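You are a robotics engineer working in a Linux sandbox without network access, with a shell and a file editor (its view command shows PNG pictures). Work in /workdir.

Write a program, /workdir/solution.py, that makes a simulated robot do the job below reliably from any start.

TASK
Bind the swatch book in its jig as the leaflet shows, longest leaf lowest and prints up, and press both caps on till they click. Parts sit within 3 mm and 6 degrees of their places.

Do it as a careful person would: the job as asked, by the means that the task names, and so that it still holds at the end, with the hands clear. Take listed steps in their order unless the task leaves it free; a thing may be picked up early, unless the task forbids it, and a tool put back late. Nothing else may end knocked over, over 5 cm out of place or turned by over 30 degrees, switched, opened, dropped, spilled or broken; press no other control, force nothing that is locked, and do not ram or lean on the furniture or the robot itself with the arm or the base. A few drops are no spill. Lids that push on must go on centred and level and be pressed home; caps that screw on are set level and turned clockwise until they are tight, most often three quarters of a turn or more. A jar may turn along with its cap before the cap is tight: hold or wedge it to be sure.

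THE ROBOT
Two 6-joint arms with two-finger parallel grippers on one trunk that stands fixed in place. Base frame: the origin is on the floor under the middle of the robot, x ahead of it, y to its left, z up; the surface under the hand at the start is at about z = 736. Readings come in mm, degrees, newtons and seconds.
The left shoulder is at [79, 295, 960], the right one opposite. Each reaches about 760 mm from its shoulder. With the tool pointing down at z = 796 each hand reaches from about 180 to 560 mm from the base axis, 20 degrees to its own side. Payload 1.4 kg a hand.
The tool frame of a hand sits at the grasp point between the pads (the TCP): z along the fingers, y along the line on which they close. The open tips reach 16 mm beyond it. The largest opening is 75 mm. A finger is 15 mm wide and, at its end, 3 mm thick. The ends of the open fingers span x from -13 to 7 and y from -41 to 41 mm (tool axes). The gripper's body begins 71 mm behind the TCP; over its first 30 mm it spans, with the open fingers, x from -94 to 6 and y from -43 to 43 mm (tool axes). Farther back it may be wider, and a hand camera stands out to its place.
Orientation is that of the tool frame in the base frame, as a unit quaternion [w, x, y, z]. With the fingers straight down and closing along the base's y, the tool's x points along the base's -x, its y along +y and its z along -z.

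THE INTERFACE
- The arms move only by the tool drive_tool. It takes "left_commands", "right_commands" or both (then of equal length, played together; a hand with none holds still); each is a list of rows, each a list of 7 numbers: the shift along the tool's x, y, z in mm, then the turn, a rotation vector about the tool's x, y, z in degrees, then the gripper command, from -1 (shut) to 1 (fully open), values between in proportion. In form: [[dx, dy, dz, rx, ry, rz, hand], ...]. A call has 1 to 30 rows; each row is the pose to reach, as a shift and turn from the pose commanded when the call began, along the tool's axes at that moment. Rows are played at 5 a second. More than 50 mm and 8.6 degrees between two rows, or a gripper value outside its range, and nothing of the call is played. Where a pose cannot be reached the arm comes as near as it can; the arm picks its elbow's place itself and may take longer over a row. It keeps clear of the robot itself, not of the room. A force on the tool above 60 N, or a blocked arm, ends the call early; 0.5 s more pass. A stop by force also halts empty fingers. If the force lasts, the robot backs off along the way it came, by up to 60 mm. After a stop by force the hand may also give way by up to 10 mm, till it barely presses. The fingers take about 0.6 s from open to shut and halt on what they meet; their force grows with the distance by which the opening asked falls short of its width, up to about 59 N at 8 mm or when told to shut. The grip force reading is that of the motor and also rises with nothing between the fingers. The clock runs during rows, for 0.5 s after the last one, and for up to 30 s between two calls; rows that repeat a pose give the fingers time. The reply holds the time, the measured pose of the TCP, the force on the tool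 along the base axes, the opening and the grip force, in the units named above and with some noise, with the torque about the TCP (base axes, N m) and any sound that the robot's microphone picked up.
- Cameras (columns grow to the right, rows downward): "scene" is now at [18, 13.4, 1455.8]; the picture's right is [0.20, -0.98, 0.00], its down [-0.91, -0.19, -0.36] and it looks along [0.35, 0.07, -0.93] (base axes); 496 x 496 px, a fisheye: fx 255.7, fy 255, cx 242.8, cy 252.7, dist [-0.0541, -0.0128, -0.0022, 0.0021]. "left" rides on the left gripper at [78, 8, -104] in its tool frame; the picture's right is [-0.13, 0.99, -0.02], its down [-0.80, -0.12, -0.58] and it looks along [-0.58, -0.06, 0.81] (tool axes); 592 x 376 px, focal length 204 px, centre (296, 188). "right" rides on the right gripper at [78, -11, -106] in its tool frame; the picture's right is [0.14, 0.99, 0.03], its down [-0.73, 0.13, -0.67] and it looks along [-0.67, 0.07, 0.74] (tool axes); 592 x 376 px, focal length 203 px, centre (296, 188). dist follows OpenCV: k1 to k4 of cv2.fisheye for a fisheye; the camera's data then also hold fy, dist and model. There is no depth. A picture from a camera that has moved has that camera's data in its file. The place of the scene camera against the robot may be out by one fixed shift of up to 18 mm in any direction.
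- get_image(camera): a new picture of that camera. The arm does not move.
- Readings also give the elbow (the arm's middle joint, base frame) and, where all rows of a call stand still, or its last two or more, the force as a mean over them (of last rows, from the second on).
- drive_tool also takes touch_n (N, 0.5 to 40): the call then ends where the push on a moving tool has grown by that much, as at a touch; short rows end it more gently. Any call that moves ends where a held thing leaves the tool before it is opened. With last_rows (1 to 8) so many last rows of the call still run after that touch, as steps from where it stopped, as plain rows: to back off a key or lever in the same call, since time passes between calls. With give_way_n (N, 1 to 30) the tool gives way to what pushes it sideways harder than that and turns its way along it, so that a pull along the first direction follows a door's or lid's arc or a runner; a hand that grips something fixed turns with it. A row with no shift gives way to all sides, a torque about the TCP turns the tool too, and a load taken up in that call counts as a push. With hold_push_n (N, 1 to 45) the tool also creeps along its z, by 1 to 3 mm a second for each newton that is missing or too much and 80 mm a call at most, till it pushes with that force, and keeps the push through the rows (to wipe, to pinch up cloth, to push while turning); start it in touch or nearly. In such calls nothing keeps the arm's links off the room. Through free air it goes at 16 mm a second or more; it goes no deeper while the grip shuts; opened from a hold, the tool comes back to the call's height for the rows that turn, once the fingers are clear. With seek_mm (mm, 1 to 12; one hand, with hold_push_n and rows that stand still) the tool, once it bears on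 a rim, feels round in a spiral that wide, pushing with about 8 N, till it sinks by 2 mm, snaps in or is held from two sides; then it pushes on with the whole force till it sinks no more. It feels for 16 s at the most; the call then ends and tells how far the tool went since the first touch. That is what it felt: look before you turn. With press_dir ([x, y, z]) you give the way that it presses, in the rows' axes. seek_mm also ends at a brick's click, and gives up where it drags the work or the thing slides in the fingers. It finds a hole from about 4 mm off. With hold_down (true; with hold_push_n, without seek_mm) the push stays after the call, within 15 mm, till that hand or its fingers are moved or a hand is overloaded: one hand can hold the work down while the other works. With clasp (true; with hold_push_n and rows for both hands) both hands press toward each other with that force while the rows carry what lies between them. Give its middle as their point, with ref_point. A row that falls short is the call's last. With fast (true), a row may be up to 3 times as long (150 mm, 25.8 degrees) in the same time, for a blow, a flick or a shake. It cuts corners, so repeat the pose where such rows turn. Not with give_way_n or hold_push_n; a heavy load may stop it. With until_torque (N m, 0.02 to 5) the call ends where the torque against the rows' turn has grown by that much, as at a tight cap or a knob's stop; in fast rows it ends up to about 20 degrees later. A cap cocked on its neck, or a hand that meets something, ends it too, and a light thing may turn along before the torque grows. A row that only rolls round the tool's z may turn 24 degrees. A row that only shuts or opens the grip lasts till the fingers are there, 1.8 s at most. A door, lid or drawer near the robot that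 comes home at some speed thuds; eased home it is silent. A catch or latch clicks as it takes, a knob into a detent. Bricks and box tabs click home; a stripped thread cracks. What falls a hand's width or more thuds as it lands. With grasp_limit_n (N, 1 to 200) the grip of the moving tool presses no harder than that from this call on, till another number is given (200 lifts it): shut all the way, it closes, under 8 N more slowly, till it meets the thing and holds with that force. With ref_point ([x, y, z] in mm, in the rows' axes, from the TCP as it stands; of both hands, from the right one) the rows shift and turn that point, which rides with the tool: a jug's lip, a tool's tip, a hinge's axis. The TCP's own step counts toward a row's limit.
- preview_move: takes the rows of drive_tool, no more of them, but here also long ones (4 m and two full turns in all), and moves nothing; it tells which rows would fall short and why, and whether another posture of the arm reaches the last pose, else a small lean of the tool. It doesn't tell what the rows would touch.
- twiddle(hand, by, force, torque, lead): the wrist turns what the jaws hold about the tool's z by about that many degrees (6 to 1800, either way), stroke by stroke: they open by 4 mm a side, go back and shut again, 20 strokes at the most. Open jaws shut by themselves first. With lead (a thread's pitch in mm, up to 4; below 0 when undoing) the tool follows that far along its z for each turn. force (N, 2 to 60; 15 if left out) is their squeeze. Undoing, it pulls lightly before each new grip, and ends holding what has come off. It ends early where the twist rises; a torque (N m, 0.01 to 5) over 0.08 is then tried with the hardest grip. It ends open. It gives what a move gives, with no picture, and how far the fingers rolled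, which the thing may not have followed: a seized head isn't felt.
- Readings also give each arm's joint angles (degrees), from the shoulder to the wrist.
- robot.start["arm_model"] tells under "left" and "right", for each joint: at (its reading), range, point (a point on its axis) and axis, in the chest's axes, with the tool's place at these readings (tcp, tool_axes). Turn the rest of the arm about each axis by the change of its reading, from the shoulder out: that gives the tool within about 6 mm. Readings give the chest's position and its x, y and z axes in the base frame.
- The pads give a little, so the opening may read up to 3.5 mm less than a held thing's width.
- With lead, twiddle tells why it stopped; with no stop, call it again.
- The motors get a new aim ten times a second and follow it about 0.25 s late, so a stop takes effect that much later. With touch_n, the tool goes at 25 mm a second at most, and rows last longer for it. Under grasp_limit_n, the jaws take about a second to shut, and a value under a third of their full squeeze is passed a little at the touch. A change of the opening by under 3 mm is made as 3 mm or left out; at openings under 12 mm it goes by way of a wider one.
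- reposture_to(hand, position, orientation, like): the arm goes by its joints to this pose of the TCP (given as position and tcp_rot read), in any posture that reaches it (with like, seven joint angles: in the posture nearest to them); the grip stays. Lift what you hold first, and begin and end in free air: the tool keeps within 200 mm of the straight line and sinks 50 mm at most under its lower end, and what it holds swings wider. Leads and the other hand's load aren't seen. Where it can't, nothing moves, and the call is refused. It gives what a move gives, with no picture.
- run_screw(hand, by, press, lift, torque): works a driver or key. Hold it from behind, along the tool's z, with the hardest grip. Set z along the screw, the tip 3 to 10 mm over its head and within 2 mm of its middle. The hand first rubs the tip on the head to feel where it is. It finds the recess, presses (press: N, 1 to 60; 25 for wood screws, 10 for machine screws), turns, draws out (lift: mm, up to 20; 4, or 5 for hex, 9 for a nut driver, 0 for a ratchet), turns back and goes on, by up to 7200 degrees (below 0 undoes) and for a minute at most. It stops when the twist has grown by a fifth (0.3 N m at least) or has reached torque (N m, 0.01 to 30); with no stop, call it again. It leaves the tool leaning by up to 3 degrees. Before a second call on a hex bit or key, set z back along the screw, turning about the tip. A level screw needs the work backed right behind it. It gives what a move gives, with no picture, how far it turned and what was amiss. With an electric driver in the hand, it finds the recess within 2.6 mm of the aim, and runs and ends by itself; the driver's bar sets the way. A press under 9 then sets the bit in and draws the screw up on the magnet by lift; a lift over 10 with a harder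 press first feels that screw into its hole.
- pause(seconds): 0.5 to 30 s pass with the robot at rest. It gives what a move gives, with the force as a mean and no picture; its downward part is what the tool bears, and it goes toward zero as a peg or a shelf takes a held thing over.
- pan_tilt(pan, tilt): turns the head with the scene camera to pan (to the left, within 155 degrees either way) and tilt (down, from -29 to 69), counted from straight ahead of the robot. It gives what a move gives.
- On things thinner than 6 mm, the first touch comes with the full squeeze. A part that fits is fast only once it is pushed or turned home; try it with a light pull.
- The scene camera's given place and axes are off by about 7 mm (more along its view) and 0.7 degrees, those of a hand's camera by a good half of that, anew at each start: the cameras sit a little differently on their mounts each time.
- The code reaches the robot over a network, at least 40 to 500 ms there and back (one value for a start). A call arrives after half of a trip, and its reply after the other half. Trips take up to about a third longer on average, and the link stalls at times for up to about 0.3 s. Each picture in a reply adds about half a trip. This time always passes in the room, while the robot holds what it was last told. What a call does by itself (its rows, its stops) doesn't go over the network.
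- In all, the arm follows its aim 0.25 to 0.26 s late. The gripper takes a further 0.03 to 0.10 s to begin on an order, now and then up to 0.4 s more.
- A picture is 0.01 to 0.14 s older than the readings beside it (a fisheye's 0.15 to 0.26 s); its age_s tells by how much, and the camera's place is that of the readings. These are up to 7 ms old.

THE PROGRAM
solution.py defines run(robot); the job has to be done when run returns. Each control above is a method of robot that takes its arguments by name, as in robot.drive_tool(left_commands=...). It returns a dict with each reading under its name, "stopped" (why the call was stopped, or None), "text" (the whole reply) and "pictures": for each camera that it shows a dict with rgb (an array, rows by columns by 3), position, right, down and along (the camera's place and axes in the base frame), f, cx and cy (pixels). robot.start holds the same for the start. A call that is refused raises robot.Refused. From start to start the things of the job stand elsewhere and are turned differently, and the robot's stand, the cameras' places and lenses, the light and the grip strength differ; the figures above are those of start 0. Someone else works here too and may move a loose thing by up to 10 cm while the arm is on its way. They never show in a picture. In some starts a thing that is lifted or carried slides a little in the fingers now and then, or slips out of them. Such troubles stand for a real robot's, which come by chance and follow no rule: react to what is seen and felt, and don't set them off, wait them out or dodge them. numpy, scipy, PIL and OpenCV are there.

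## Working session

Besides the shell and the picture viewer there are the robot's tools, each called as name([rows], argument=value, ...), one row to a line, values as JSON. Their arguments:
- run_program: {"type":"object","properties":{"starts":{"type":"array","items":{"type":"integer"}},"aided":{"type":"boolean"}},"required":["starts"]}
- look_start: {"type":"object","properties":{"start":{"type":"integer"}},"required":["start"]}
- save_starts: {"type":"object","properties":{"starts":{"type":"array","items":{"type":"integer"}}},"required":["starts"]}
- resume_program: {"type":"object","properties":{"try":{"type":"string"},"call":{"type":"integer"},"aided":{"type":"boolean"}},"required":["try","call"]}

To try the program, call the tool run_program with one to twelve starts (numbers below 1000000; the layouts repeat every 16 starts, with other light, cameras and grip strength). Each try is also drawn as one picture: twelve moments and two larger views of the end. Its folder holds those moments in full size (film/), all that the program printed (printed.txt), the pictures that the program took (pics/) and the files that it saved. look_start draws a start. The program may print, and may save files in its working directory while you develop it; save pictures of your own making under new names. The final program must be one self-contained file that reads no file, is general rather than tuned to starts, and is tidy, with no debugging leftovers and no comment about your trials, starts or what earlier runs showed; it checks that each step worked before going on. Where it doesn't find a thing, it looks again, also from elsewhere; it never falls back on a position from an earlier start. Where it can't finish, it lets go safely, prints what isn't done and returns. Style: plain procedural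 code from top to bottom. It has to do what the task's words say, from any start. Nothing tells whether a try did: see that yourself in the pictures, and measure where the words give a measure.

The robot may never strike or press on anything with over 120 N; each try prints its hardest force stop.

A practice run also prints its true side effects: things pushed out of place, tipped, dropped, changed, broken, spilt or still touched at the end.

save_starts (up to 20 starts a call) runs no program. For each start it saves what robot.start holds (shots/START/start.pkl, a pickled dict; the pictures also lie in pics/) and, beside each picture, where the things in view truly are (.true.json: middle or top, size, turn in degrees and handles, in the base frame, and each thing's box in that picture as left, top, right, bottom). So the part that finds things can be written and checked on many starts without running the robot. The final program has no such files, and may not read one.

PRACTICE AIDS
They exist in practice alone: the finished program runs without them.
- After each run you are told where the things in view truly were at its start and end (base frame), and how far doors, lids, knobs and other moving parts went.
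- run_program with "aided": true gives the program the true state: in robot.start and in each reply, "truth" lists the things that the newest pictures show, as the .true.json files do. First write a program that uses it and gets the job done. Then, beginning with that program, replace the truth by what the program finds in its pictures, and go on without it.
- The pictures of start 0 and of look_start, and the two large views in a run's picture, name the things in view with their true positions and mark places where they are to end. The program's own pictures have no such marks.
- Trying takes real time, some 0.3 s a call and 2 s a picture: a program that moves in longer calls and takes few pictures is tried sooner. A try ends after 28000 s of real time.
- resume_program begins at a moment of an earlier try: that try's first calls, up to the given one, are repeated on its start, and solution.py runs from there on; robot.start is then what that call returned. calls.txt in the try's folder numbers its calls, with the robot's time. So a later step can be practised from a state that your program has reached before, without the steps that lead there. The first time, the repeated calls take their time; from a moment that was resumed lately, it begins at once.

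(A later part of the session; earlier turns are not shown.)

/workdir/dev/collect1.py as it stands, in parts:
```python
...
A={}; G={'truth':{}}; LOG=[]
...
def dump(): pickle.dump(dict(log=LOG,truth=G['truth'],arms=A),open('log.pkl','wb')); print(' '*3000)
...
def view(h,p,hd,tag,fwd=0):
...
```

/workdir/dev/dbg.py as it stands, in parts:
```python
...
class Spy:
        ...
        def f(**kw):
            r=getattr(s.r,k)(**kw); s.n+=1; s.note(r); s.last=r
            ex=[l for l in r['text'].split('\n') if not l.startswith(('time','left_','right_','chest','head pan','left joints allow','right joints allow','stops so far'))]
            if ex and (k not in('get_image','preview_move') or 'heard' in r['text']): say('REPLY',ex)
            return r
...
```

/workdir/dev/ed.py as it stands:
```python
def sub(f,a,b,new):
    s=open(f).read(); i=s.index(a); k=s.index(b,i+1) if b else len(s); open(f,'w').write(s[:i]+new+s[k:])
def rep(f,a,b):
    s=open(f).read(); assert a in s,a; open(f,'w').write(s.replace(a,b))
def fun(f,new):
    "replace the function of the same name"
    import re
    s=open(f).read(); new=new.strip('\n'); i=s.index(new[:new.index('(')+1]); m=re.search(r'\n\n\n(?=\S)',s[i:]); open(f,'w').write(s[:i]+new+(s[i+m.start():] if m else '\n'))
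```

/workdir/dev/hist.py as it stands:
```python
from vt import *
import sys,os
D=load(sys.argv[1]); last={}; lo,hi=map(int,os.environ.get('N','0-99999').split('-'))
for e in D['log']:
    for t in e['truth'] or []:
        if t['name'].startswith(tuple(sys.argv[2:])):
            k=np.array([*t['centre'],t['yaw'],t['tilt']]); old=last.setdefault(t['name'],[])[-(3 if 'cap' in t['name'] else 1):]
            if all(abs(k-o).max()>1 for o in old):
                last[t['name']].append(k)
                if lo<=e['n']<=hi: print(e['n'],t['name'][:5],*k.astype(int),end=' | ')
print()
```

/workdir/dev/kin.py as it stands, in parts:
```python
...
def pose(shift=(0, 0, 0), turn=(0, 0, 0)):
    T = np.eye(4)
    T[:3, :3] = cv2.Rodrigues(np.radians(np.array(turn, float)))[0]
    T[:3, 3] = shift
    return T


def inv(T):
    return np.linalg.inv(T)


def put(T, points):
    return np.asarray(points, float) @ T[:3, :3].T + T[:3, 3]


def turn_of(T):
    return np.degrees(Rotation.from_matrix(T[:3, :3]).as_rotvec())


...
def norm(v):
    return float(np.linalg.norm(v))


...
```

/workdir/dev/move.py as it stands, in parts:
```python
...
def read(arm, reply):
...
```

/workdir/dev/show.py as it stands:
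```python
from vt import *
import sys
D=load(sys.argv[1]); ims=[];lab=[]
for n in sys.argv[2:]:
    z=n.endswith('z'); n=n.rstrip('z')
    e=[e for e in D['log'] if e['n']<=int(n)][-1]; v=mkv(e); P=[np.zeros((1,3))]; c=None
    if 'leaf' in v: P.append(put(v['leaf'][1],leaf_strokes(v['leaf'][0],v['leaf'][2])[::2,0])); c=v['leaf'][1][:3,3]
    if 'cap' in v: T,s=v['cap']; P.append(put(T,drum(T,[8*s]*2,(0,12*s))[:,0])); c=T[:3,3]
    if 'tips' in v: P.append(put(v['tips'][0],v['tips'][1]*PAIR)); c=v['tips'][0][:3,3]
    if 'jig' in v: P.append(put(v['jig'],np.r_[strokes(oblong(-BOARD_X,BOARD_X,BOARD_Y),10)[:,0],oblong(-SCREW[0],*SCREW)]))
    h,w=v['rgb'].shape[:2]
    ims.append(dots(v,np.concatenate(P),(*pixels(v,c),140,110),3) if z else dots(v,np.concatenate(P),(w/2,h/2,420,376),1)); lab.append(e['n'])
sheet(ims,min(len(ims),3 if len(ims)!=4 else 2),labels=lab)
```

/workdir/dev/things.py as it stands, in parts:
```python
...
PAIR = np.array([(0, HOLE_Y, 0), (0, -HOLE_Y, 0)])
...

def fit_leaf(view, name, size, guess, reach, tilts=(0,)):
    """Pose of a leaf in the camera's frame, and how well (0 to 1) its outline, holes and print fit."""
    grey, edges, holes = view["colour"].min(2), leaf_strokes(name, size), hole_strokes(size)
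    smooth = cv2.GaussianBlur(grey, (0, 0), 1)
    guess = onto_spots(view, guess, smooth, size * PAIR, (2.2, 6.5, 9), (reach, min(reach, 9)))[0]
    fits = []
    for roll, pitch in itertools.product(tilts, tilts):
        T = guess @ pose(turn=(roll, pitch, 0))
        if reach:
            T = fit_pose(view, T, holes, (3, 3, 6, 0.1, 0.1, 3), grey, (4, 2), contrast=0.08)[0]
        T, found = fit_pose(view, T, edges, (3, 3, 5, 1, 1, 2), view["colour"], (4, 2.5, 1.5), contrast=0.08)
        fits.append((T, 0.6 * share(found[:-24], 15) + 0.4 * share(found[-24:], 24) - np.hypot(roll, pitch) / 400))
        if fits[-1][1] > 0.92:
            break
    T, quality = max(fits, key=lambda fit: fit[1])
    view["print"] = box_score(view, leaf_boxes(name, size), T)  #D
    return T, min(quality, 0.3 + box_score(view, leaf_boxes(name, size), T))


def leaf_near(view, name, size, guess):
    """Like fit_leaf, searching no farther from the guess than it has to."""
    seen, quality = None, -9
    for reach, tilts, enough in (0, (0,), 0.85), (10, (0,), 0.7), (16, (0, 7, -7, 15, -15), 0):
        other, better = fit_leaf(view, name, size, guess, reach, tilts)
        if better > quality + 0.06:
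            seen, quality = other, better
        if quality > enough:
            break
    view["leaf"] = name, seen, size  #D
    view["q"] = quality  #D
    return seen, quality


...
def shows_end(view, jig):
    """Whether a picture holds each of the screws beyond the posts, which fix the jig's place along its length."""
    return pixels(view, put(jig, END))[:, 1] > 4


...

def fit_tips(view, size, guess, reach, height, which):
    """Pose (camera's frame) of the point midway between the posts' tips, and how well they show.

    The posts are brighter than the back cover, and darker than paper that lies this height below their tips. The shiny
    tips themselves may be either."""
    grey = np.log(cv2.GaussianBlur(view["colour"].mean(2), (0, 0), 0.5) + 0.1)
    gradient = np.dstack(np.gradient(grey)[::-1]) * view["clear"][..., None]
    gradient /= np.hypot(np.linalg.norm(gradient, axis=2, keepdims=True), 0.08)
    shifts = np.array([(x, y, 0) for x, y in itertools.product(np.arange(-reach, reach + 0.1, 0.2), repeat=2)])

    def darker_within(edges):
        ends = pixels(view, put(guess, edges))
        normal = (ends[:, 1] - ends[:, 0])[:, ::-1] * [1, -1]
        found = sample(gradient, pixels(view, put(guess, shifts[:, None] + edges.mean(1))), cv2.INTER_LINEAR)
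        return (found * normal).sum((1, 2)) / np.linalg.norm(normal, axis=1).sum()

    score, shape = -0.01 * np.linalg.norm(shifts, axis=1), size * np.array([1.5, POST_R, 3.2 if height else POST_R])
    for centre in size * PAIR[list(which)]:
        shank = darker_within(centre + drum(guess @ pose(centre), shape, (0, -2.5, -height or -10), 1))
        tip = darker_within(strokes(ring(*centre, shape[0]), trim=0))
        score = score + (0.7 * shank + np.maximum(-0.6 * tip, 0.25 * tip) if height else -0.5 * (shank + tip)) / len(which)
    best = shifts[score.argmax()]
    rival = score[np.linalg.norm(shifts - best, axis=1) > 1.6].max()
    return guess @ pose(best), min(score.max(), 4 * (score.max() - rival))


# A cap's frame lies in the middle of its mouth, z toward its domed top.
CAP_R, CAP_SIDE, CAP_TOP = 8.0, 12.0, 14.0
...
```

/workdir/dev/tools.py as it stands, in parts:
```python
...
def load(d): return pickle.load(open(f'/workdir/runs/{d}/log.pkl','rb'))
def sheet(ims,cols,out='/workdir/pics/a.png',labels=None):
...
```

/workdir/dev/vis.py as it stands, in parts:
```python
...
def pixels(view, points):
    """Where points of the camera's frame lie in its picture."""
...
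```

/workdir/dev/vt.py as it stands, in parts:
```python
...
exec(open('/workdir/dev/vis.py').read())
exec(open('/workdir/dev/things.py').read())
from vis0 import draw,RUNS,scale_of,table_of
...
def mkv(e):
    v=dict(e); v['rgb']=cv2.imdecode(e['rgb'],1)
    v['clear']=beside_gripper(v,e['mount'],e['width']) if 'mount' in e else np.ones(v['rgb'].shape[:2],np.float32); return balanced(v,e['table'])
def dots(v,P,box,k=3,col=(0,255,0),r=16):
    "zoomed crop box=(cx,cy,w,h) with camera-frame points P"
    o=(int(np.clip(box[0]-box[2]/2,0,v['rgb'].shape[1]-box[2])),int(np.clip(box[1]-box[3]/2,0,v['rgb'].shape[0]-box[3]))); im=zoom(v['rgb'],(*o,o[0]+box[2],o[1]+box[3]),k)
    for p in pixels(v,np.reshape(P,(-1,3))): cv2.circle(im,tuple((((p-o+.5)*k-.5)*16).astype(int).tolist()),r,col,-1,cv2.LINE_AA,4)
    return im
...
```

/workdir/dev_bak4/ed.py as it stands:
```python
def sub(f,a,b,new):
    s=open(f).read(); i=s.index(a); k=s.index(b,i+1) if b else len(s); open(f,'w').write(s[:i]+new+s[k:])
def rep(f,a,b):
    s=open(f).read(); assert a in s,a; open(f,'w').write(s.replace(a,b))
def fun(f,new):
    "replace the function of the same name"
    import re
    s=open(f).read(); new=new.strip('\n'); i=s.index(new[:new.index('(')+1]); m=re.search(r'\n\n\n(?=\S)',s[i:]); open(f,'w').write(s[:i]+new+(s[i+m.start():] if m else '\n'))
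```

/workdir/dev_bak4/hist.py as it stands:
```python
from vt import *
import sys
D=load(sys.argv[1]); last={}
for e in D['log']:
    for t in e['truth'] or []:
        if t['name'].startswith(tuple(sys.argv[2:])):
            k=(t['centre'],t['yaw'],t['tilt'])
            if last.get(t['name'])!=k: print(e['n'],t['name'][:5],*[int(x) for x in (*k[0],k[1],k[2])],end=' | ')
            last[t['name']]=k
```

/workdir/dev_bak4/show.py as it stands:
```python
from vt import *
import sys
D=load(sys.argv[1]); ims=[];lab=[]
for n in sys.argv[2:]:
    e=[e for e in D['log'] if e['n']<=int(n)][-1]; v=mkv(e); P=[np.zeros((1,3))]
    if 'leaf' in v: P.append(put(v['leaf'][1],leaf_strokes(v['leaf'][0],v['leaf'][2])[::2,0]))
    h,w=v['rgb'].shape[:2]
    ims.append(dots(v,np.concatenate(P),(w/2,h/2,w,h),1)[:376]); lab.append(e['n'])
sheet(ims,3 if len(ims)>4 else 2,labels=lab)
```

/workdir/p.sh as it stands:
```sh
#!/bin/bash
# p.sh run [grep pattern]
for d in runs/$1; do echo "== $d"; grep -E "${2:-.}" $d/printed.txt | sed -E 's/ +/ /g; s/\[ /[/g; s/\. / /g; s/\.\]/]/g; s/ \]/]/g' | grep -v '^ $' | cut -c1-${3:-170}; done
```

```bash
cd /workdir && ./p.sh '043_start1606' '^#(1[4-9][0-9]|2[0-9][0-9]|3[0-4][0-9]) ' 110 | grep -v hover | head -64; cd dev; N=100-350 python3 hist.py 043_start1606 striped floral back
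```

```text
== runs/043_start1606
#141 held [-1.3 0.6 0.8 -2 0.7 1.4]
#143 tips [95.16 -0.36] 0.815 True
#157 entered [-1.1 -0.6 3 -5.5 6 -0]
#160 tips [95.36 -0.36] 0.818 True
#173 entered [-0.6 -0.1 -1.6 0.7 -0.1 -0.6]
#175 entered [-0.3 0 -2.8 1.4 0.5 -0.7] again
#178 tips [94.96 -0.56] 0.832 True
#194 entered [-0.4 0.3 -2.3 -1 -2.6 -0.6]
#196 entered [-0.2 0.3 -2 -1.8 -2.8 -0.5] again
#199 tips [95.16 -0.56] 0.802 True
#207 entered [0.5 -0.8 -0.8 -2.1 5 -0.6]
#209 entered [0.4 -0.7 -1 -2.2 5.1 -0.7] again
#212 tips [94.96 -0.36] 0.83 True
#220 entered [-1.3 -0.7 3.7 -4 -2.1 -0.6]
#223 tips [95.36 -0.56] 0.853 True
#242 entered [-0.1 -0.4 -2.2 0.9 2 -0.5]
#244 entered [-0.3 -0.4 -3 1.5 3.3 -0.3] again
#247 tips [94.96 -0.16] 0.793 True
#266 entered [-3.4 -2.1 1.9 -4.3 8.6 -0.3]
#269 tips [97.56 0.04] 0.673 False
#288 entered [1 -2 1.5 2.8 -6.4 -0.1]
#290 SETBACK it did not go over the posts
#298 found floral leaf 0.929 [362.9 227.1 737.8 1.8 -0.2 96]
#301 take left [-17.3 0 12.8 179.3 -0 -15.7] 0.929 [363.2 225.4 737.6 1.2 0.3 96.1]
#307 high 0.326 [0.2 -0.8 -0.4 0.5 0.5 0.1] 0.5 2.5
#308 width 52.5 53.6
#310 held [0.2 0.2 0.4 -0.1 0 -0.1]
#312 tips [94.36 -0.16] 0.124 True
#321 entered [1.1 1.6 -0.2 0.6 2.5 -0]
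#324 tips [97.56 -0.36] 0.638 True
#334 entered [-0.2 0.1 0.5 -1.5 -5.5 0.7]
#337 tips [97.76 -0.16] 0.445 True
141 flora 375 134 769 -82 7 | 143 flora 450 46 794 -85 0 | 146 flora 451 68 781 -85 0 | 150 flora 452 64 781 -87 1 | 153 flora 450 64 782 -87 1 | 157 flora 447 66 775 -87 1 | 160 flora 449 48 773 -87 8 | 163 flora 447 63 773 -88 7 | 167 flora 450 66 773 -87 7 | 173 flora 447 68 762 -87 8 | 178 flora 451 50 774 -86 8 | 181 flora 448 64 775 -87 6 | 185 flora 450 65 772 -87 6 | 189 flora 453 66 772 -85 6 | 194 flora 447 68 761 -87 7 | 199 flora 452 49 779 -86 5 | 202 flora 447 65 775 -87 5 | 205 flora 451 67 774 -87 5 | 207 flora 449 68 764 -87 6 | 212 flora 451 51 768 -86 11 | 215 flora 448 64 769 -87 8 | 220 flora 447 67 763 -88 9 | 223 flora 451 50 774 -87 9 | 226 flora 446 64 771 -88 8 | 234 flora 451 67 770 -87 7 | 242 flora 449 69 761 -86 8 | 247 flora 452 51 769 -85 10 | 250 flora 449 64 766 -86 9 | 257 flora 452 66 765 -85 9 | 266 flora 452 65 762 -86 8 | 269 flora 496 23 754 -84 6 | 272 flora 449 68 766 -86 11 | 281 flora 451 74 768 -86 11 | 285 flora 450 73 766 -86 11 | 288 flora 451 73 764 -86 10 | 298 flora 372 136 736 -85 0 | 310 flora 371 136 766 -85 0 | 312 flora 451 50 794 -85 1 | 315 flora 452 70 782 -84 1 | 319 flora 454 70 782 -84 1 | 321 flora 450 72 775 -84 1 | 324 flora 453 54 782 -84 3 | 327 flora 453 68 778 -84 4 | 332 flora 456 70 778 -84 5 | 334 flora 453 72 768 -84 5 | 337 flora 451 55 786 -84 0 | 340 flora 453 70 783 -84 1 | 
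```

```bash
cd /workdir && ./p.sh '043_start1606' '^#([6-9][0-9]|1[0-5][0-9]|3[1-9][0-9]) ' 110 | head -60; cd dev; python3 -W ignore show.py 043_start1606 155 157 312z 319 324z 332
```

```text
== runs/043_start1606
#60 hover [3.4 6.3 -12.8 -1.2 0.6 -0] taps 2 elbow 107
#61 hover [4.5 7.2 -13.2 -1.7 1.1 -0.1] taps 0 elbow 107
#63 high -1.78 [-1 -0.1 1.7 0.8 0.4 0.4] 2.44 0.5
#68 hover [0.6 2.5 -9.9 -1.1 0.2 -0.1] taps 2 elbow 108
#69 hover [3.5 5 -10.6 -1.9 0.9 -0.3] taps 0 elbow 108
#71 high 1.69 [0 0.1 -1.7 -0.7 0.5 -0.1] 2.44 -0.388
#72 width 52.7 53.6
#74 held [0.3 0.6 -0.3 -0.2 -0.1 0.4]
#78 DROPPED 78
#78 SETBACK dropped
#83 found floral leaf 0.868 [368.1 169.3 726.8 -2.1 -2.7 96.2]
#86 pushes 90 1.3 [60 0 0 4.36]
#86 pushes 360 7.17 [6 0.02 0.11 1.74]
#93 slide [-212.7 -5.3 24.6 -125.6 -125.6 -3.1] [-7.09 64.61 0] [34.87 49.49 75.66 52.69 -2.41 31.24]
#97 slid 97 [-10.0, -10.5, 1.7] [1.5 -0.9 -1.4 0.1 0.2 0]
#106 found floral leaf 0.311 [531.9 168.2 724.1 0.7 1.4 -4.7]
#108 found floral leaf 0.29 [531.4 173.2 729 17.5 15 -5.9]
#112 scene floral leaf [(0.97, array([362., 221])), (0.8, array([383., -1])), (0.69, array([385., 53])), (0.64
#115 found floral leaf 0.299 [508.9 174.2 760 -0.9 0.9 0.9]
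#117 found floral leaf 0.249 [512.1 178.8 757.2 -0.2 -0.3 -8.2]
#120 found floral leaf 0.31 [399.5 -64.7 760.6 10.6 0.7 -81.5]
#122 found floral leaf 0.413 [535.4 60.6 752 -1 17 18.6]
#124 found floral leaf 0.46 [399.2 -30.1 746.1 -0.9 0.3 -82.9]
#126 found floral leaf 0.407 [398.8 -25.4 757.5 5.3 4.5 -81.6]
#129 found floral leaf 0.944 [367.5 225 740.9 -1 -0.9 96.7]
#132 take left [-21.4 0 12.6 179.8 0 7.9] 0.923 [368.5 224 739.8 -3 -4 97]
#136 hover [-2.9 4.1 -8.8 0.6 -1 0] taps 1 elbow 116
#138 high -0.0407 [0.3 -0.4 -0 1.8 0 0.2] 0.5 2.5
#139 width 52.9 53.6
#141 held [-1.3 0.6 0.8 -2 0.7 1.4]
#143 tips [95.16 -0.36] 0.815 True
#149 hover [1 -1 9.9 -7.3 7.1 1.8] taps 3 elbow 73
#152 hover [-2.5 -3.7 8.1 -6.8 7.5 0.6] taps 2 elbow 73
#155 hover [-2.1 -2.4 8.6 -6.6 6.8 0.3] taps 2 elbow 73
#157 entered [-1.1 -0.6 3 -5.5 6 -0]
#310 held [0.2 0.2 0.4 -0.1 0 -0.1]
#312 tips [94.36 -0.16] 0.124 True
#318 hover [-0.8 -1.4 5.9 0 2.2 -0.4] taps 3 elbow 90
#319 hover [-1.1 -2 5.9 0 3.7 -0.2] taps 0 elbow 90
#321 entered [1.1 1.6 -0.2 0.6 2.5 -0]
#324 tips [97.56 -0.36] 0.638 True
#331 hover [-3.4 -1 8 -0.4 2.3 -0.7] taps 4 elbow 88
#332 hover [-2.3 -3 8.4 -1.7 1.1 0.3] taps 0 elbow 88
#334 entered [-0.2 0.1 0.5 -1.5 -5.5 0.7]
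#337 tips [97.76 -0.16] 0.445 True
#348 hover [-0.1 -2.1 6.2 -0.1 0.5 0.1] taps 7 elbow 90
#352 hover [-1.2 -1.7 5.5 0.5 1.8 -0.3] taps 3 elbow 89
#353 hover [-1.1 -2.2 5.5 0 2 0.1] taps 0 elbow 90
#355 entered [-0.4 0.8 -0.3 1.2 2.3 -0.1]
#358 tips [97.56 0.04] 0.626 True
#364 hover [-2.1 0.3 6.2 -1.7 -5.7 0.2] taps 3 elbow 88
#365 hover [-1.9 -2.3 6.5 -2.4 -5.9 0] taps 0 elbow 88
#367 entered [0.8 0.1 0.8 -2 -6.3 0]
#370 tips [97.56 -0.56] 0.603 True
#374 hover [-0.6 -1.1 6.4 -0.3 0.6 0.3] taps 1 elbow 91
#376 entered [-0.1 1.5 -0 0.4 1.6 -0.1]
#379 tips [97.56 -1.16] 0.57 True
#384 hover [-1.9 -0.9 6.7 -1.4 -2.6 0.3] taps 2 elbow 89
#387 hover [-1.8 -2.3 7 -1.8 -2.8 -0.2] taps 2 elbow 89
```

View /workdir/pics/a.png

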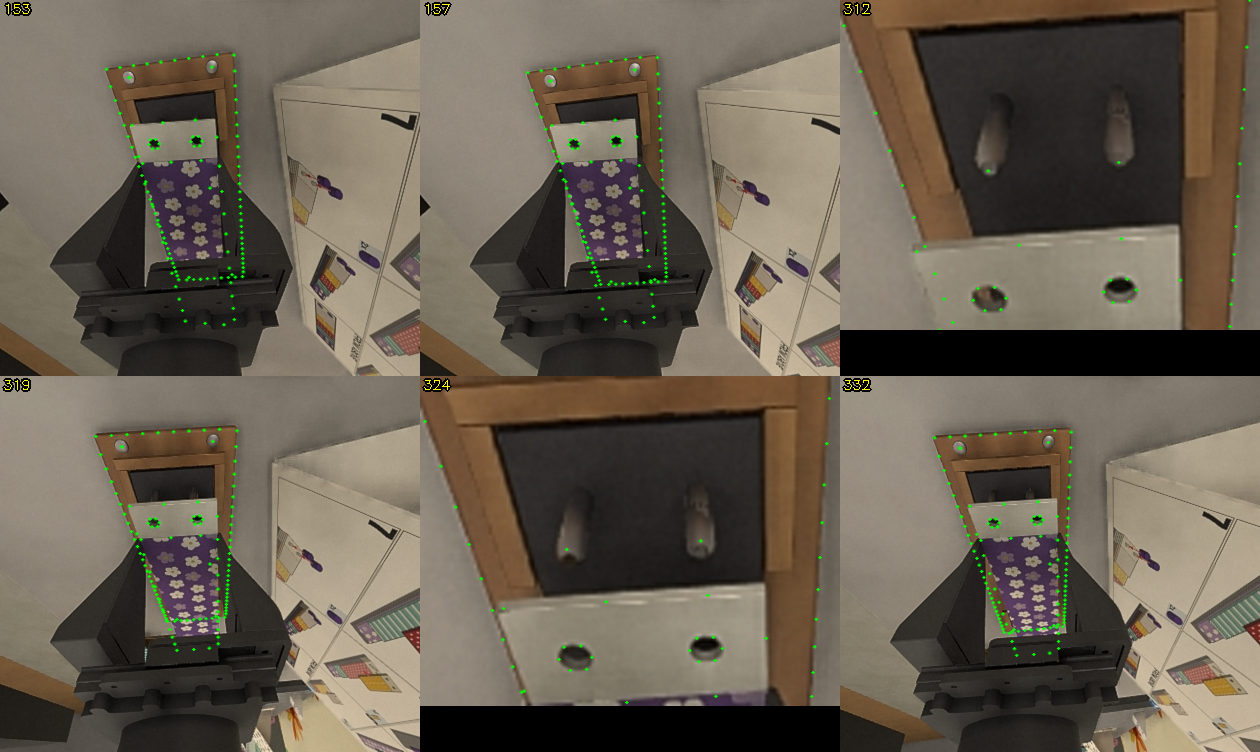

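```bash
cd /workdir/dev && cat score.py; cat t_tips3.py | head -50; python3 -W ignore score.py '03[2-9]*' | cut -c1-220
```

```text
"score.py glob: end state by the logged truth"
import sys,re,os
from tools import *
for d in sorted(glob.glob('/workdir/runs/'+sys.argv[1]),key=lambda s:(s.split('_start')[0],int(s.split('start')[1]))):
    r=os.path.basename(d); txt=open(d+'/printed.txt').read()
    print(r,'L%d'%(int(r.split('start')[1])%16),'BOUND' if 'is bound' in txt else 'FAIL','CRASH'*('Traceback' in txt or 'Error' in txt),re.findall(r'#\d+',txt)[-1],'setbacks',[(a,b[:22]) for a,b in re.findall(r'#(\d+) SETBACK (?:stopped.*\): )?(.*)',txt) if b!='dropped'][:9],'pop'*txt.count('pop'),'dips',len(re.findall('entered[^\n]*\]\n',txt)),'picks %d/%d'%(txt.count(' high '),txt.count('width')),end=' ')
    if not os.path.exists(d+'/log.pkl'): print('nolog'); continue
    D=load(r); first={}; last={}
    for e in D['log']:
        for t in e['truth'] or []: first.setdefault(t['name'],t); last[t['name']]=t
    if 'back cover' not in last: print(); continue
    c=last['back cover']; s=D['job'].get('size',1); a=np.radians(c['yaw']%180); R=np.array([[np.cos(a),np.sin(a)],[-np.sin(a),np.cos(a)]]); o=[]
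    for k,L in ('floral swatch leaf',215),('striped swatch leaf',180),('spotted swatch leaf',145),('zigzag swatch leaf',110),('title cover',75):
        if k in last: x,y=R@np.subtract(last[k]['centre'],c['centre'])[:2]-[s*(96+13-L/2),0]; o.append('%.1f,%.1f,%d'%(x,y,(last[k]['yaw']-c['yaw']+180)%360-180))
    caps={tuple(t['centre'][:2]):t['foot_top_z'][1]-c['foot_top_z'][1] for e in D['log'][-2:] for t in e['truth'] if t['name']=='post cap'}
    print('\n    ',' '.join(o),'caps',list(caps.values()),'moved',{k[:5]:int(np.linalg.norm(np.subtract(last[k]['centre'],first[k]['centre']))) for k in last if k[:4] in('back','long','shor')})
from vt import *
import vt,sys,time
V=pickle.load(open('/tmp/tips.pkl','rb')); V=[(e,mkv(e)) for e in V]
for gk in map(float,sys.argv[1:]):
  vt.GK=gk; R=[]; t=time.time()
  for e,v in V:
    T,s,free,which=e['tips']; book=e['book'][0] if 'book' in e else None
    g=v['jig']@raised(book,s*POST_TOP) if book is not None else T
    N,q=fit_tips(v,s,g,6,free,which); R.append((q,v['second'],norm((N-T)[:3,3]),e['run']=='023_start11' and e['n']>460,dots(v,put(N,s*PAIR),(*pixels(v,g[:3,3]),70,46),3),e['run'][9:]+' %d %.2f %.2f'%(e['n'],q,v['second'])))
  A=np.array([r[:4] for r in R]); ok=A[:,3]==0
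  print(gk,'q',np.percentile(A[ok,0],[0,2,10,50]),'margin',np.percentile(A[ok,0]-A[ok,1],[0,2,10,50]),'false',A[~ok,0].max(),'second max',A[ok,1].max(),'diff',np.percentile(A[ok,2],[50,75,85]),time.time()-t)
R=[r for r in R if not r[3]]; W=sorted(R,key=lambda r:r[0]-r[1])[:18]; W+=[r for r in sorted(R,key=lambda r:r[0]) if r[5] not in [w[5] for w in W]][:6]
sheet([r[4] for r in W],6,labels=[r[5] for r in W])
032_start1600 L0 BOUND  #718 setbacks [('52', 'the arm fell short'), ('72', 'the arm fell short'), ('86', 'the arm fell short')]  dips 7 picks 20/14 
     -0.6,-0.9,0 -0.4,-1.0,0 -0.3,-1.0,0 -0.1,-1.0,0 0.0,-1.0,-1 caps [7.0, 7.0] moved {'long ': 16, 'short': 0, 'back ': 2}
032_start1602 L2 FAIL  #345 setbacks [('331', 'the arm fell short'), ('333', 'the arm fell short'), ('335', 'the arm fell short'), ('337', 'the arm fell short'), ('339', 'the arm fell short'), ('341', 'the arm fell short
     0.6,0.7,-1 1.4,3.5,-2 0.3,-0.5,0 280.4,136.2,16 -427.2,-51.1,151 caps [-26.0, -26.0] moved {'long ': 4, 'short': 0, 'back ': 0}
032_start1609 L9 BOUND  #630 setbacks [('433', 'the arm fell short')]  dips 7 picks 11/10 
     0.5,-0.2,0 1.0,0.2,0 0.5,0.8,0 -0.1,-0.7,0 0.4,-0.3,0 caps [6.0, 6.0] moved {'long ': 0, 'short': 0, 'back ': 0}
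032_start1610 L10 BOUND  #530 setbacks []  dips 7 picks 14/10 
     0.5,0.2,-1 0.2,-1.0,0 0.7,-0.1,-1 0.3,-0.3,-1 -0.1,-0.5,-1 caps [6.0, 6.0] moved {'short': 13, 'long ': 2, 'back ': 1}
032_start1614 L14 BOUND  #657 setbacks [('354', 'not where it was expec'), ('522', 'not where it was expec')]  dips 8 picks 16/10 
     -0.6,0.1,0 -0.1,0.0,0 0.4,0.0,0 -0.1,-0.0,0 0.4,-0.0,0 caps [6.0, 6.0] moved {'long ': 1, 'short': 0, 'back ': 2}
032_start1615 L15 FAIL  #502 setbacks [('336', 'not where it was expec'), ('356', 'the fingers did not ge'), ('379', 'the fingers did not ge'), ('406', 'the fingers did not ge'), ('430', 'the fingers did not ge'), ('452'
     1.4,-0.8,0 0.6,0.1,0 -0.1,0.0,0 170.1,100.1,23 -377.5,6.3,-15 caps [-31.0] moved {'short': 0, 'back ': 2, 'long ': 0}Traceback (most recent call last):
  File "/workdir/dev/score.py", line 6, in <module>
    print(r,'L%d'%(int(r.split('start')[1])%16),'BOUND' if 'is bound' in txt else 'FAIL','CRASH'*('Traceback' in txt or 'Error' in txt),re.findall(r'#\d+',txt)[-1],'setbacks',[(a,b[:22]) for a,b in re.findall(r'#(\d+) SETBACK (?:stopped.*\): )?(.*)',txt) if b!='dropped'][:9],'pop'*txt.count('pop'),'dips',len(re.findall('entered[^\n]*\]\n',txt)),'picks %d/%d'%(txt.count(' high '),txt.count('width')),end=' ')
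                                                                                                                                        ~~~~~~~~~~~~~~~~~~~~~~~^^^^
IndexError: list index out of range
```

```bash
cd /workdir/dev && sed -i "s/re.findall(r'#\\\\d+',txt)\[-1\]/re.findall(r'#\\\\d+',txt+'#0')[-1]/" score.py; sed -i "s/txt+'#0')\[-1\]/'#0 '+txt)[-1]/" score.py; cat > st.py <<'P'
import re,glob,sys,numpy as np,collections
R=collections.defaultdict(list)
for d in sorted(glob.glob('/workdir/runs/'+sys.argv[1])):
    t=open(d+'/printed.txt').read()
    for part in re.split(r'(?=#\d+ take )',t)[1:]:
        part=re.split('CHECKPOINT|plan ',part)[0]
        name=re.findall(r'CHECKPOINT (\w+)',t[:t.index(part)])[-1]
        g=np.array(re.search(r'take \w+ \[([^\]]*)\]',part).group(1).split(),float)
        E=[np.array(x.split(),float) for x in re.findall(r'entered \[([^\]]*)\]\n',part)]
        if E:
            pitch=-g[5]*np.sign(g[3])/1.57; back=round((-g[0]+15.7*np.sin(np.radians(pitch)))/10)*10
            R[back].append((len(E),abs(E[0][4]),abs(E[0][3]),d[-13:],name,round(pitch)))
for b,v in sorted(R.items()):
    print(b,len(v),'first time %.2f'%np.mean([x[0]==1 for x in v]),'pitch err',np.percentile([x[1] for x in v],[50,90]).round(1),[x[3][-4:]+' %s %d %d'%(x[4][:3],x[0],x[5]) for x in v if x[0]>1])
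P
python3 st.py '0[34]*'
```

```text
20 11 first time 0.45 pitch err [0.4 3.4] ['1601 tit 8 5', '1601 tit 8 0', '1601 tit 8 -5', '1601 tit 8 5', '1606 flo 8 -5', '1606 flo 7 10']
30 16 first time 0.69 pitch err [0.6 1.3] ['1615 str 2 -10', '1611 spo 2 10', '1601 tit 8 -15', '1607 zig 8 -10', '1607 zig 8 0']
40 49 first time 0.88 pitch err [0.5 2.6] ['1611 flo 3 10', '1611 tit 3 5', '1607 zig 8 -10', '1607 zig 8 -10', '1607 zig 8 -10', '1607 zig 8 -10']
50 5 first time 1.00 pitch err [0.2 2.6] []
```

```bash
cd /workdir/dev && cat > /tmp/a.py <<'P'
from vt import *
D=load('043_start1606'); prev=None
for e in D['log']:
    if (130<=e['n']<=160 or 308<=e['n']<=335) and 'leaf' in e:
        v=mkv(e); name,T,s=e['leaf']
        r=[fit_leaf(v,name,s,prev,k)[1] for k in (0,10)] if prev is not None else []
        print(e['n'],round(e['q'],2),np.round(r,2),turn_of(e['mount']@T@pose(turn=(180,0,0))).round(1),(e['mount']@T)[:3,3].round(1),round(e.get('print',0),2)); prev=T
P
PYTHONPATH=$PYTHONPATH:. python3 -W ignore /tmp/a.py
```

```text
132 0.92 [] [-3.4 -4.6 -0.5] [14.9  1.4 59.6] 1.08
135 0.97 [0.26 0.35] [-0.6 -4.   0. ] [23.2 -4.  22.9] 1.12
138 1.0 [0.3 1. ] [-1.8 -5.  -0.1] [19.9  0.8 14.5] 1.13
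141 0.86 [0.87 0.88] [-2.  -5.7 -1.5] [18.9 -0.6 13.5] 1.13
143 0.76 [0.76 0.73] [-3.3 -5.9 -1.7] [19.5 -0.6 12.6] 1.13
146 0.83 [0.64 0.64] [ -9.6 -12.8  -3.8] [21.4 -0.4  8.8] 1.11
150 0.78 [0.78 0.82] [ -9.5 -12.1  -4.1] [21.3 -0.4  9. ] 1.13
153 0.87 [0.87 0.87] [ -9.8 -11.3  -4.2] [21.5 -0.3  8.6] 1.14
157 0.78 [0.78 0.78] [ -9.1 -10.9  -4.2] [21.1 -0.4  9.3] 1.13
160 0.83 [0.83 0.83] [ -8.8 -10.2  -4. ] [21.1 -0.4  9.2] 1.12
310 0.91 [0.55 0.58] [-0.1 10.   0.1] [19.3 -0.2  9.2] 1.09
312 0.84 [0.84 0.82] [-0.3  9.4 -0. ] [19.3 -0.2  9.3] 1.08
315 0.82 [0.82 0.82] [0.5 7.4 0.3] [19.2 -0.2  9.3] 1.05
319 0.77 [0.77 0.77] [0.9 5.8 0.5] [19.1 -0.2  9.3] 1.04
321 0.84 [0.84 0.82] [1.  6.6 0.4] [19.2 -0.1  9.2] 1.04
324 0.81 [0.81 0.81] [1.  5.7 0.5] [19.1 -0.2  9.3] 1.03
327 0.74 [0.74 0.74] [1.4 3.5 0.7] [19.1 -0.2  9. ] 1.01
332 0.8 [0.8 0.8] [1.  4.  0.5] [18.9 -0.2  9.3] 1.01
334 0.87 [0.7  0.72] [ 0.2 10.1  0.2] [19.1 -0.2  9.2] 1.08
```

```bash
cd /workdir/dev && cat > /tmp/e.py <<'P'
from ed import *
rep('things.py','def fit_leaf(view, name, size, guess, reach, tilts=(0,)):','def fit_leaf(view, name, size, guess, reach, tilts, sway=1.0):')
rep('things.py','(3, 3, 5, 1, 1, 2), view["colour"]','(3, 3, 5, sway, sway, 2), view["colour"]')
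rep('things.py','def leaf_near(view, name, size, guess):','def leaf_near(view, name, size, guess, sway=1.0):')
rep('things.py','(10, (0,), 0.7), (16','(10, (0,), 0.7 if sway == 1 else 0.6), (16')
rep('things.py','guess, reach, tilts)\n        if better','guess, reach, tilts, sway)\n        if better')
P
PYTHONPATH=$PYTHONPATH:. python3 /tmp/e.py; cat > /tmp/a.py <<'P'
from vt import *
import sys
for run,lo,hi in ('043_start1606',141,200),('043_start1606',310,380):
  D=load(run)
  for sway in 0.3,0.1:
    prev=None; o=[]
    for e in D['log']:
      if lo<=e['n']<=hi and 'leaf' in e:
        v=mkv(e); name,T,s=e['leaf']; q=e['q']
        if prev is not None: T,q=leaf_near(v,name,s,prev,sway)
        r=turn_of(e['mount']@T@pose(turn=(180,0,0)));p=(e['mount']@T)[:3,3]; W=e['pose']@T
        tr=[t['tilt'] for t in e['truth'] if t['name'].startswith('flor')]
        o.append('%d q%.2f r%.0f p%.0f z%.1f tilt %.0f/%s'%(e['n'],q,r[0],r[1],p[2],np.degrees(np.arccos(W[2,2])),tr and int(tr[0]))); prev=T
    print(sway,' | '.join(o))
P
PYTHONPATH=$PYTHONPATH:. python3 -W ignore /tmp/a.py
```

```text
0.3 141 q0.86 r-2 p-6 z13.5 tilt 6/7 | 143 q0.77 r-2 p-6 z12.8 tilt 0/0 | 146 q0.70 r-2 p-6 z13.1 tilt 0/0 | 150 q0.70 r-2 p-6 z13.1 tilt 1/1 | 153 q0.78 r-2 p-6 z13.0 tilt 1/1 | 157 q0.78 r-2 p-6 z13.2 tilt 1/1 | 160 q0.84 r-3 p-5 z12.3 tilt 8/8 | 163 q0.78 r-3 p-6 z12.2 tilt 7/7 | 167 q0.73 r-3 p-6 z12.8 tilt 7/7 | 171 q0.73 r-3 p-6 z13.2 tilt 7/7 | 173 q0.74 r-2 p-6 z12.8 tilt 8/8 | 175 q0.75 r-2 p-6 z12.7 tilt 8/8 | 178 q0.66 r-2 p-6 z12.6 tilt 7/8 | 181 q0.61 r-2 p-7 z12.5 tilt 5/6 | 185 q0.73 r-2 p-7 z12.5 tilt 5/6 | 189 q0.64 r-2 p-7 z12.5 tilt 5/6 | 194 q0.78 r-3 p-7 z12.5 tilt 6/7 | 196 q0.81 r-3 p-7 z12.4 tilt 6/7 | 199 q0.71 r-3 p-7 z12.5 tilt 4/5
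0.1 141 q0.86 r-2 p-6 z13.5 tilt 6/7 | 143 q0.70 r-2 p-6 z12.7 tilt 0/0 | 146 q0.70 r-2 p-6 z13.2 tilt 0/0 | 150 q0.70 r-2 p-6 z13.3 tilt 1/1 | 153 q0.78 r-2 p-6 z13.1 tilt 1/1 | 157 q0.81 r-2 p-6 z13.4 tilt 1/1 | 160 q0.81 r-2 p-6 z12.3 tilt 8/8 | 163 q0.73 r-2 p-6 z12.3 tilt 7/7 | 167 q0.77 r-2 p-6 z13.1 tilt 7/7 | 171 q0.68 r-2 p-6 z13.3 tilt 7/7 | 173 q0.73 r-2 p-6 z12.8 tilt 8/8 | 175 q0.74 r-2 p-6 z12.6 tilt 8/8 | 178 q0.68 r-2 p-6 z13.4 tilt 8/8 | 181 q0.70 r-2 p-6 z12.7 tilt 6/6 | 185 q0.68 r-2 p-6 z12.6 tilt 6/6 | 189 q0.77 r-9 p-21 z10.1 tilt 11/6 | 194 q0.74 r-9 p-21 z10.3 tilt 10/7 | 196 q0.74 r-9 p-21 z10.3 tilt 10/7 | 199 q0.75 r-9 p-21 z10.0 tilt 12/5
0.3 310 q0.91 r-0 p10 z9.2 tilt 1/0 | 312 q0.83 r-0 p10 z9.0 tilt 0/1 | 315 q0.87 r-0 p10 z9.1 tilt 1/1 | 319 q0.89 r-0 p10 z9.4 tilt 1/1 | 321 q0.89 r0 p10 z9.3 tilt 1/1 | 324 q0.91 r-0 p10 z9.2 tilt 3/3 | 327 q0.89 r-0 p10 z9.3 tilt 4/4 | 332 q0.89 r-0 p10 z9.1 tilt 5/5 | 334 q0.91 r-0 p10 z9.4 tilt 5/5 | 337 q0.85 r-0 p10 z9.3 tilt 0/0 | 340 q0.91 r-0 p10 z9.1 tilt 1/1 | 349 q0.80 r-0 p10 z9.2 tilt 1/1 | 353 q0.89 r-0 p10 z9.0 tilt 1/1 | 355 q0.85 r-0 p10 z9.2 tilt 0/0 | 358 q0.91 r-0 p10 z8.9 tilt 3/3 | 361 q0.95 r-0 p10 z9.1 tilt 6/6 | 365 q0.93 r-0 p10 z9.0 tilt 6/6 | 367 q0.91 r-0 p10 z8.9 tilt 6/6 | 370 q0.91 r-0 p10 z9.2 tilt 0/0 | 373 q0.83 r-0 p10 z8.5 tilt 1/1 | 376 q0.85 r-0 p10 z8.7 tilt 0/0 | 379 q0.88 r-0 p10 z9.0 tilt 2/2
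0.1 310 q0.91 r-0 p10 z9.2 tilt 1/0 | 312 q0.89 r-0 p10 z8.8 tilt 0/1 | 315 q0.91 r-0 p10 z8.7 tilt 1/1 | 319 q0.91 r-0 p10 z9.0 tilt 1/1 | 321 q0.93 r-0 p10 z9.0 tilt 1/1 | 324 q0.93 r-0 p10 z9.1 tilt 3/3 | 327 q0.85 r-0 p10 z9.1 tilt 4/4 | 332 q0.89 r-0 p10 z9.0 tilt 5/5 | 334 q0.91 r-0 p10 z9.4 tilt 5/5 | 337 q0.87 r-0 p10 z9.4 tilt 0/0 | 340 q0.91 r-0 p10 z9.0 tilt 0/1 | 349 q0.84 r-0 p10 z9.0 tilt 1/1 | 353 q0.91 r-0 p10 z9.0 tilt 1/1 | 355 q0.84 r-0 p10 z9.4 tilt 0/0 | 358 q0.89 r-0 p10 z9.0 tilt 2/3 | 361 q0.93 r-0 p10 z9.4 tilt 5/6 | 365 q0.89 r-0 p10 z9.4 tilt 6/6 | 367 q0.87 r-0 p10 z9.2 tilt 6/6 | 370 q0.91 r-0 p10 z9.5 tilt 0/0 | 373 q0.83 r-0 p10 z8.7 tilt 1/1 | 376 q0.85 r-0 p10 z8.9 tilt 0/0 | 379 q0.89 r-0 p10 z9.4 tilt 2/2
```

```bash
cd /workdir/dev && cat > /tmp/a.py <<'P'
from vt import *
import os
V=[]
for d in sorted(glob.glob('/workdir/runs/0[234]*')):
    r=os.path.basename(d)
    if r<'021' or not os.path.exists(d+'/log.pkl'): continue
    D=load(r); k=0
    for e in D['log']:
        if 'tips' in e and len(e['tips'])==4 and not e['tips'][2] and 'book' in e:
            k+=1
            if k<(20 if '1606' in r else 4): e=dict(e,run=r); e.pop('truth'); V.append(e)
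pickle.dump(V,open('/tmp/tips0.pkl','wb')); last=None
for e in V:
    if e['run']!=last: print('\n'+e['run'],end=' '); last=e['run']
    print('%.1f%s'%((inv(e['jig'])@e['tips'][0])[0,3],'' if shows_end(e,e['jig']).all() else '?'),end=' ')
P
PYTHONPATH=$PYTHONPATH:. python3 -W ignore /tmp/a.py | sed 's/_start/_/' | tr '\n' '|'
```

```text
Traceback (most recent call last):
  File "/tmp/a.py", line 8, in <module>
    for e in D['log']:
             ~^^^^^^^
TypeError: list indices must be integers or slices, not str
```

```bash
cd /workdir/dev && sed -i "s/    D=load(r); k=0/    D=load(r); k=0\n    if not isinstance(D,dict): continue/" /tmp/a.py; PYTHONPATH=$PYTHONPATH:. python3 -W ignore /tmp/a.py | sed 's/_start/_/' | tr '\n' '|'
```

```text
|021_1 93.5? |021_4 96.2 |022_0 102.9 |022_13 94.4 |022_2 96.6? |023_11 93.1 |023_15 111.5 |023_2 96.7? |023_3 93.3? |023_6 94.7? |023_7 89.1 |027_11 93.3? |027_12 96.0? |029_1602 96.9 |029_1605 95.0 |029_1608 94.0? |029_1615 112.6 111.9 |032_1600 103.7 |032_1602 97.1 |032_1609 96.6 |032_1610 96.1 |032_1614 101.8 |032_1615 113.4 |037_1601 91.9? |037_1611 92.9? 93.3? 93.5? |037_1612 96.0? |037_1618 97.3 |043_1603 90.8 91.0? |043_1604 95.8 95.8? |043_1606 95.0 95.2 95.4 95.0 95.2 95.0 95.4 95.0 97.6? 94.4 97.6 97.8 97.6 97.6 97.6 97.8 |043_1607 89.4 89.4? |043_1617 90.7 91.3? |043_1631 112.5 
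```

```bash
cd /workdir/dev && cat > /tmp/a.py <<'P'
from vt import *
import vt,inspect
V=[(e,mkv(e)) for e in pickle.load(open('/tmp/tips0.pkl','rb'))]
src=open('things.py').read(); src=src[src.index('def fit_tips'):src.index("# A cap's frame")]
for name,expr in ('old','-0.5 * (shank + tip)'),('a','-0.6*shank+np.maximum(-0.4*tip,0.25*tip)'),('b','-0.8*shank-0.2*tip'),('c','-0.7*shank+0.3*abs(tip)'),('d','-shank'):
    exec(src.replace('-0.5 * (shank + tip)',expr),vt.__dict__); A=[];B=[];ims=[];lab=[]
    for e,v in V:
        T,s,free,which=e['tips']; N,q=vt.fit_tips(v,s,T@pose((1,0.5,0)),7,0,which); x=(inv(e['jig'])@N)[0,3]
        if '043_start1606'==e['run']: A.append('%.1f(%.0f)'%(x,q*10))
        else: B.append((norm((N-T)[:3,3]),q))
        if len(ims)<30 and (len(A)+len(B))%2: ims.append(dots(v,put(N,s*PAIR),(*pixels(v,T[:3,3]),90,46),3)); lab.append(e['run'][9:]+' %.1f'%x)
    B=np.array(B); print(name,' '.join(A),'| diff',np.sort(B[:,0])[-5:].round(1),'q',np.sort(B[:,1])[:5].round(2))
    if name=='old': sheet(ims[:25],5,labels=lab[:25])
P
PYTHONPATH=$PYTHONPATH:. python3 -W ignore /tmp/a.py
```

```text
old 95.0(7) 95.2(8) 95.4(8) 95.0(8) 95.4(8) 95.0(8) 95.4(9) 95.0(8) 97.6(7) 94.4(3) 97.8(6) 97.8(4) 97.6(6) 97.6(6) 97.6(6) 97.8(5) | diff [0.4 0.4 0.5 0.8 2.1] q [0.43 0.53 0.54 0.62 0.63]
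a 95.0(7) 95.2(8) 95.4(8) 95.0(8) 95.4(8) 95.0(8) 95.4(8) 95.2(8) 97.6(7) 94.6(3) 97.6(6) 97.8(4) 97.6(6) 97.6(2) 97.6(6) 97.8(5) | diff [0.5 0.6 0.6 0.9 2.1] q [0.47 0.59 0.62 0.63 0.66]
b 95.0(7) 95.2(8) 95.6(8) 95.2(8) 95.6(8) 95.2(8) 95.4(8) 95.4(7) 97.8(6) 95.0(4) 97.6(6) 97.6(1) 97.6(5) 97.6(5) 97.6(3) 97.6(3) | diff [0.6 0.7 0.9 1.1 2.1] q [0.61 0.63 0.65 0.66 0.67]
c 95.0(7) 95.2(8) 95.4(8) 95.0(8) 95.6(8) 95.2(8) 95.4(8) 95.2(8) 97.6(6) 94.8(3) 97.6(4) 97.8(1) 97.6(4) 97.6(1) 97.6(5) 97.8(4) | diff [0.6 0.7 0.7 1.1 2.1] q [0.61 0.63 0.64 0.68 0.68]
d 95.2(7) 95.4(8) 95.6(8) 95.2(8) 95.8(8) 95.4(8) 95.4(8) 95.6(7) 97.8(6) 95.0(4) 97.6(1) 95.0(4) 95.0(0) 97.6(1) 94.8(1) 97.6(0) | diff [0.8 0.8 0.9 1.4 1.9] q [0.26 0.49 0.52 0.57 0.62]
```

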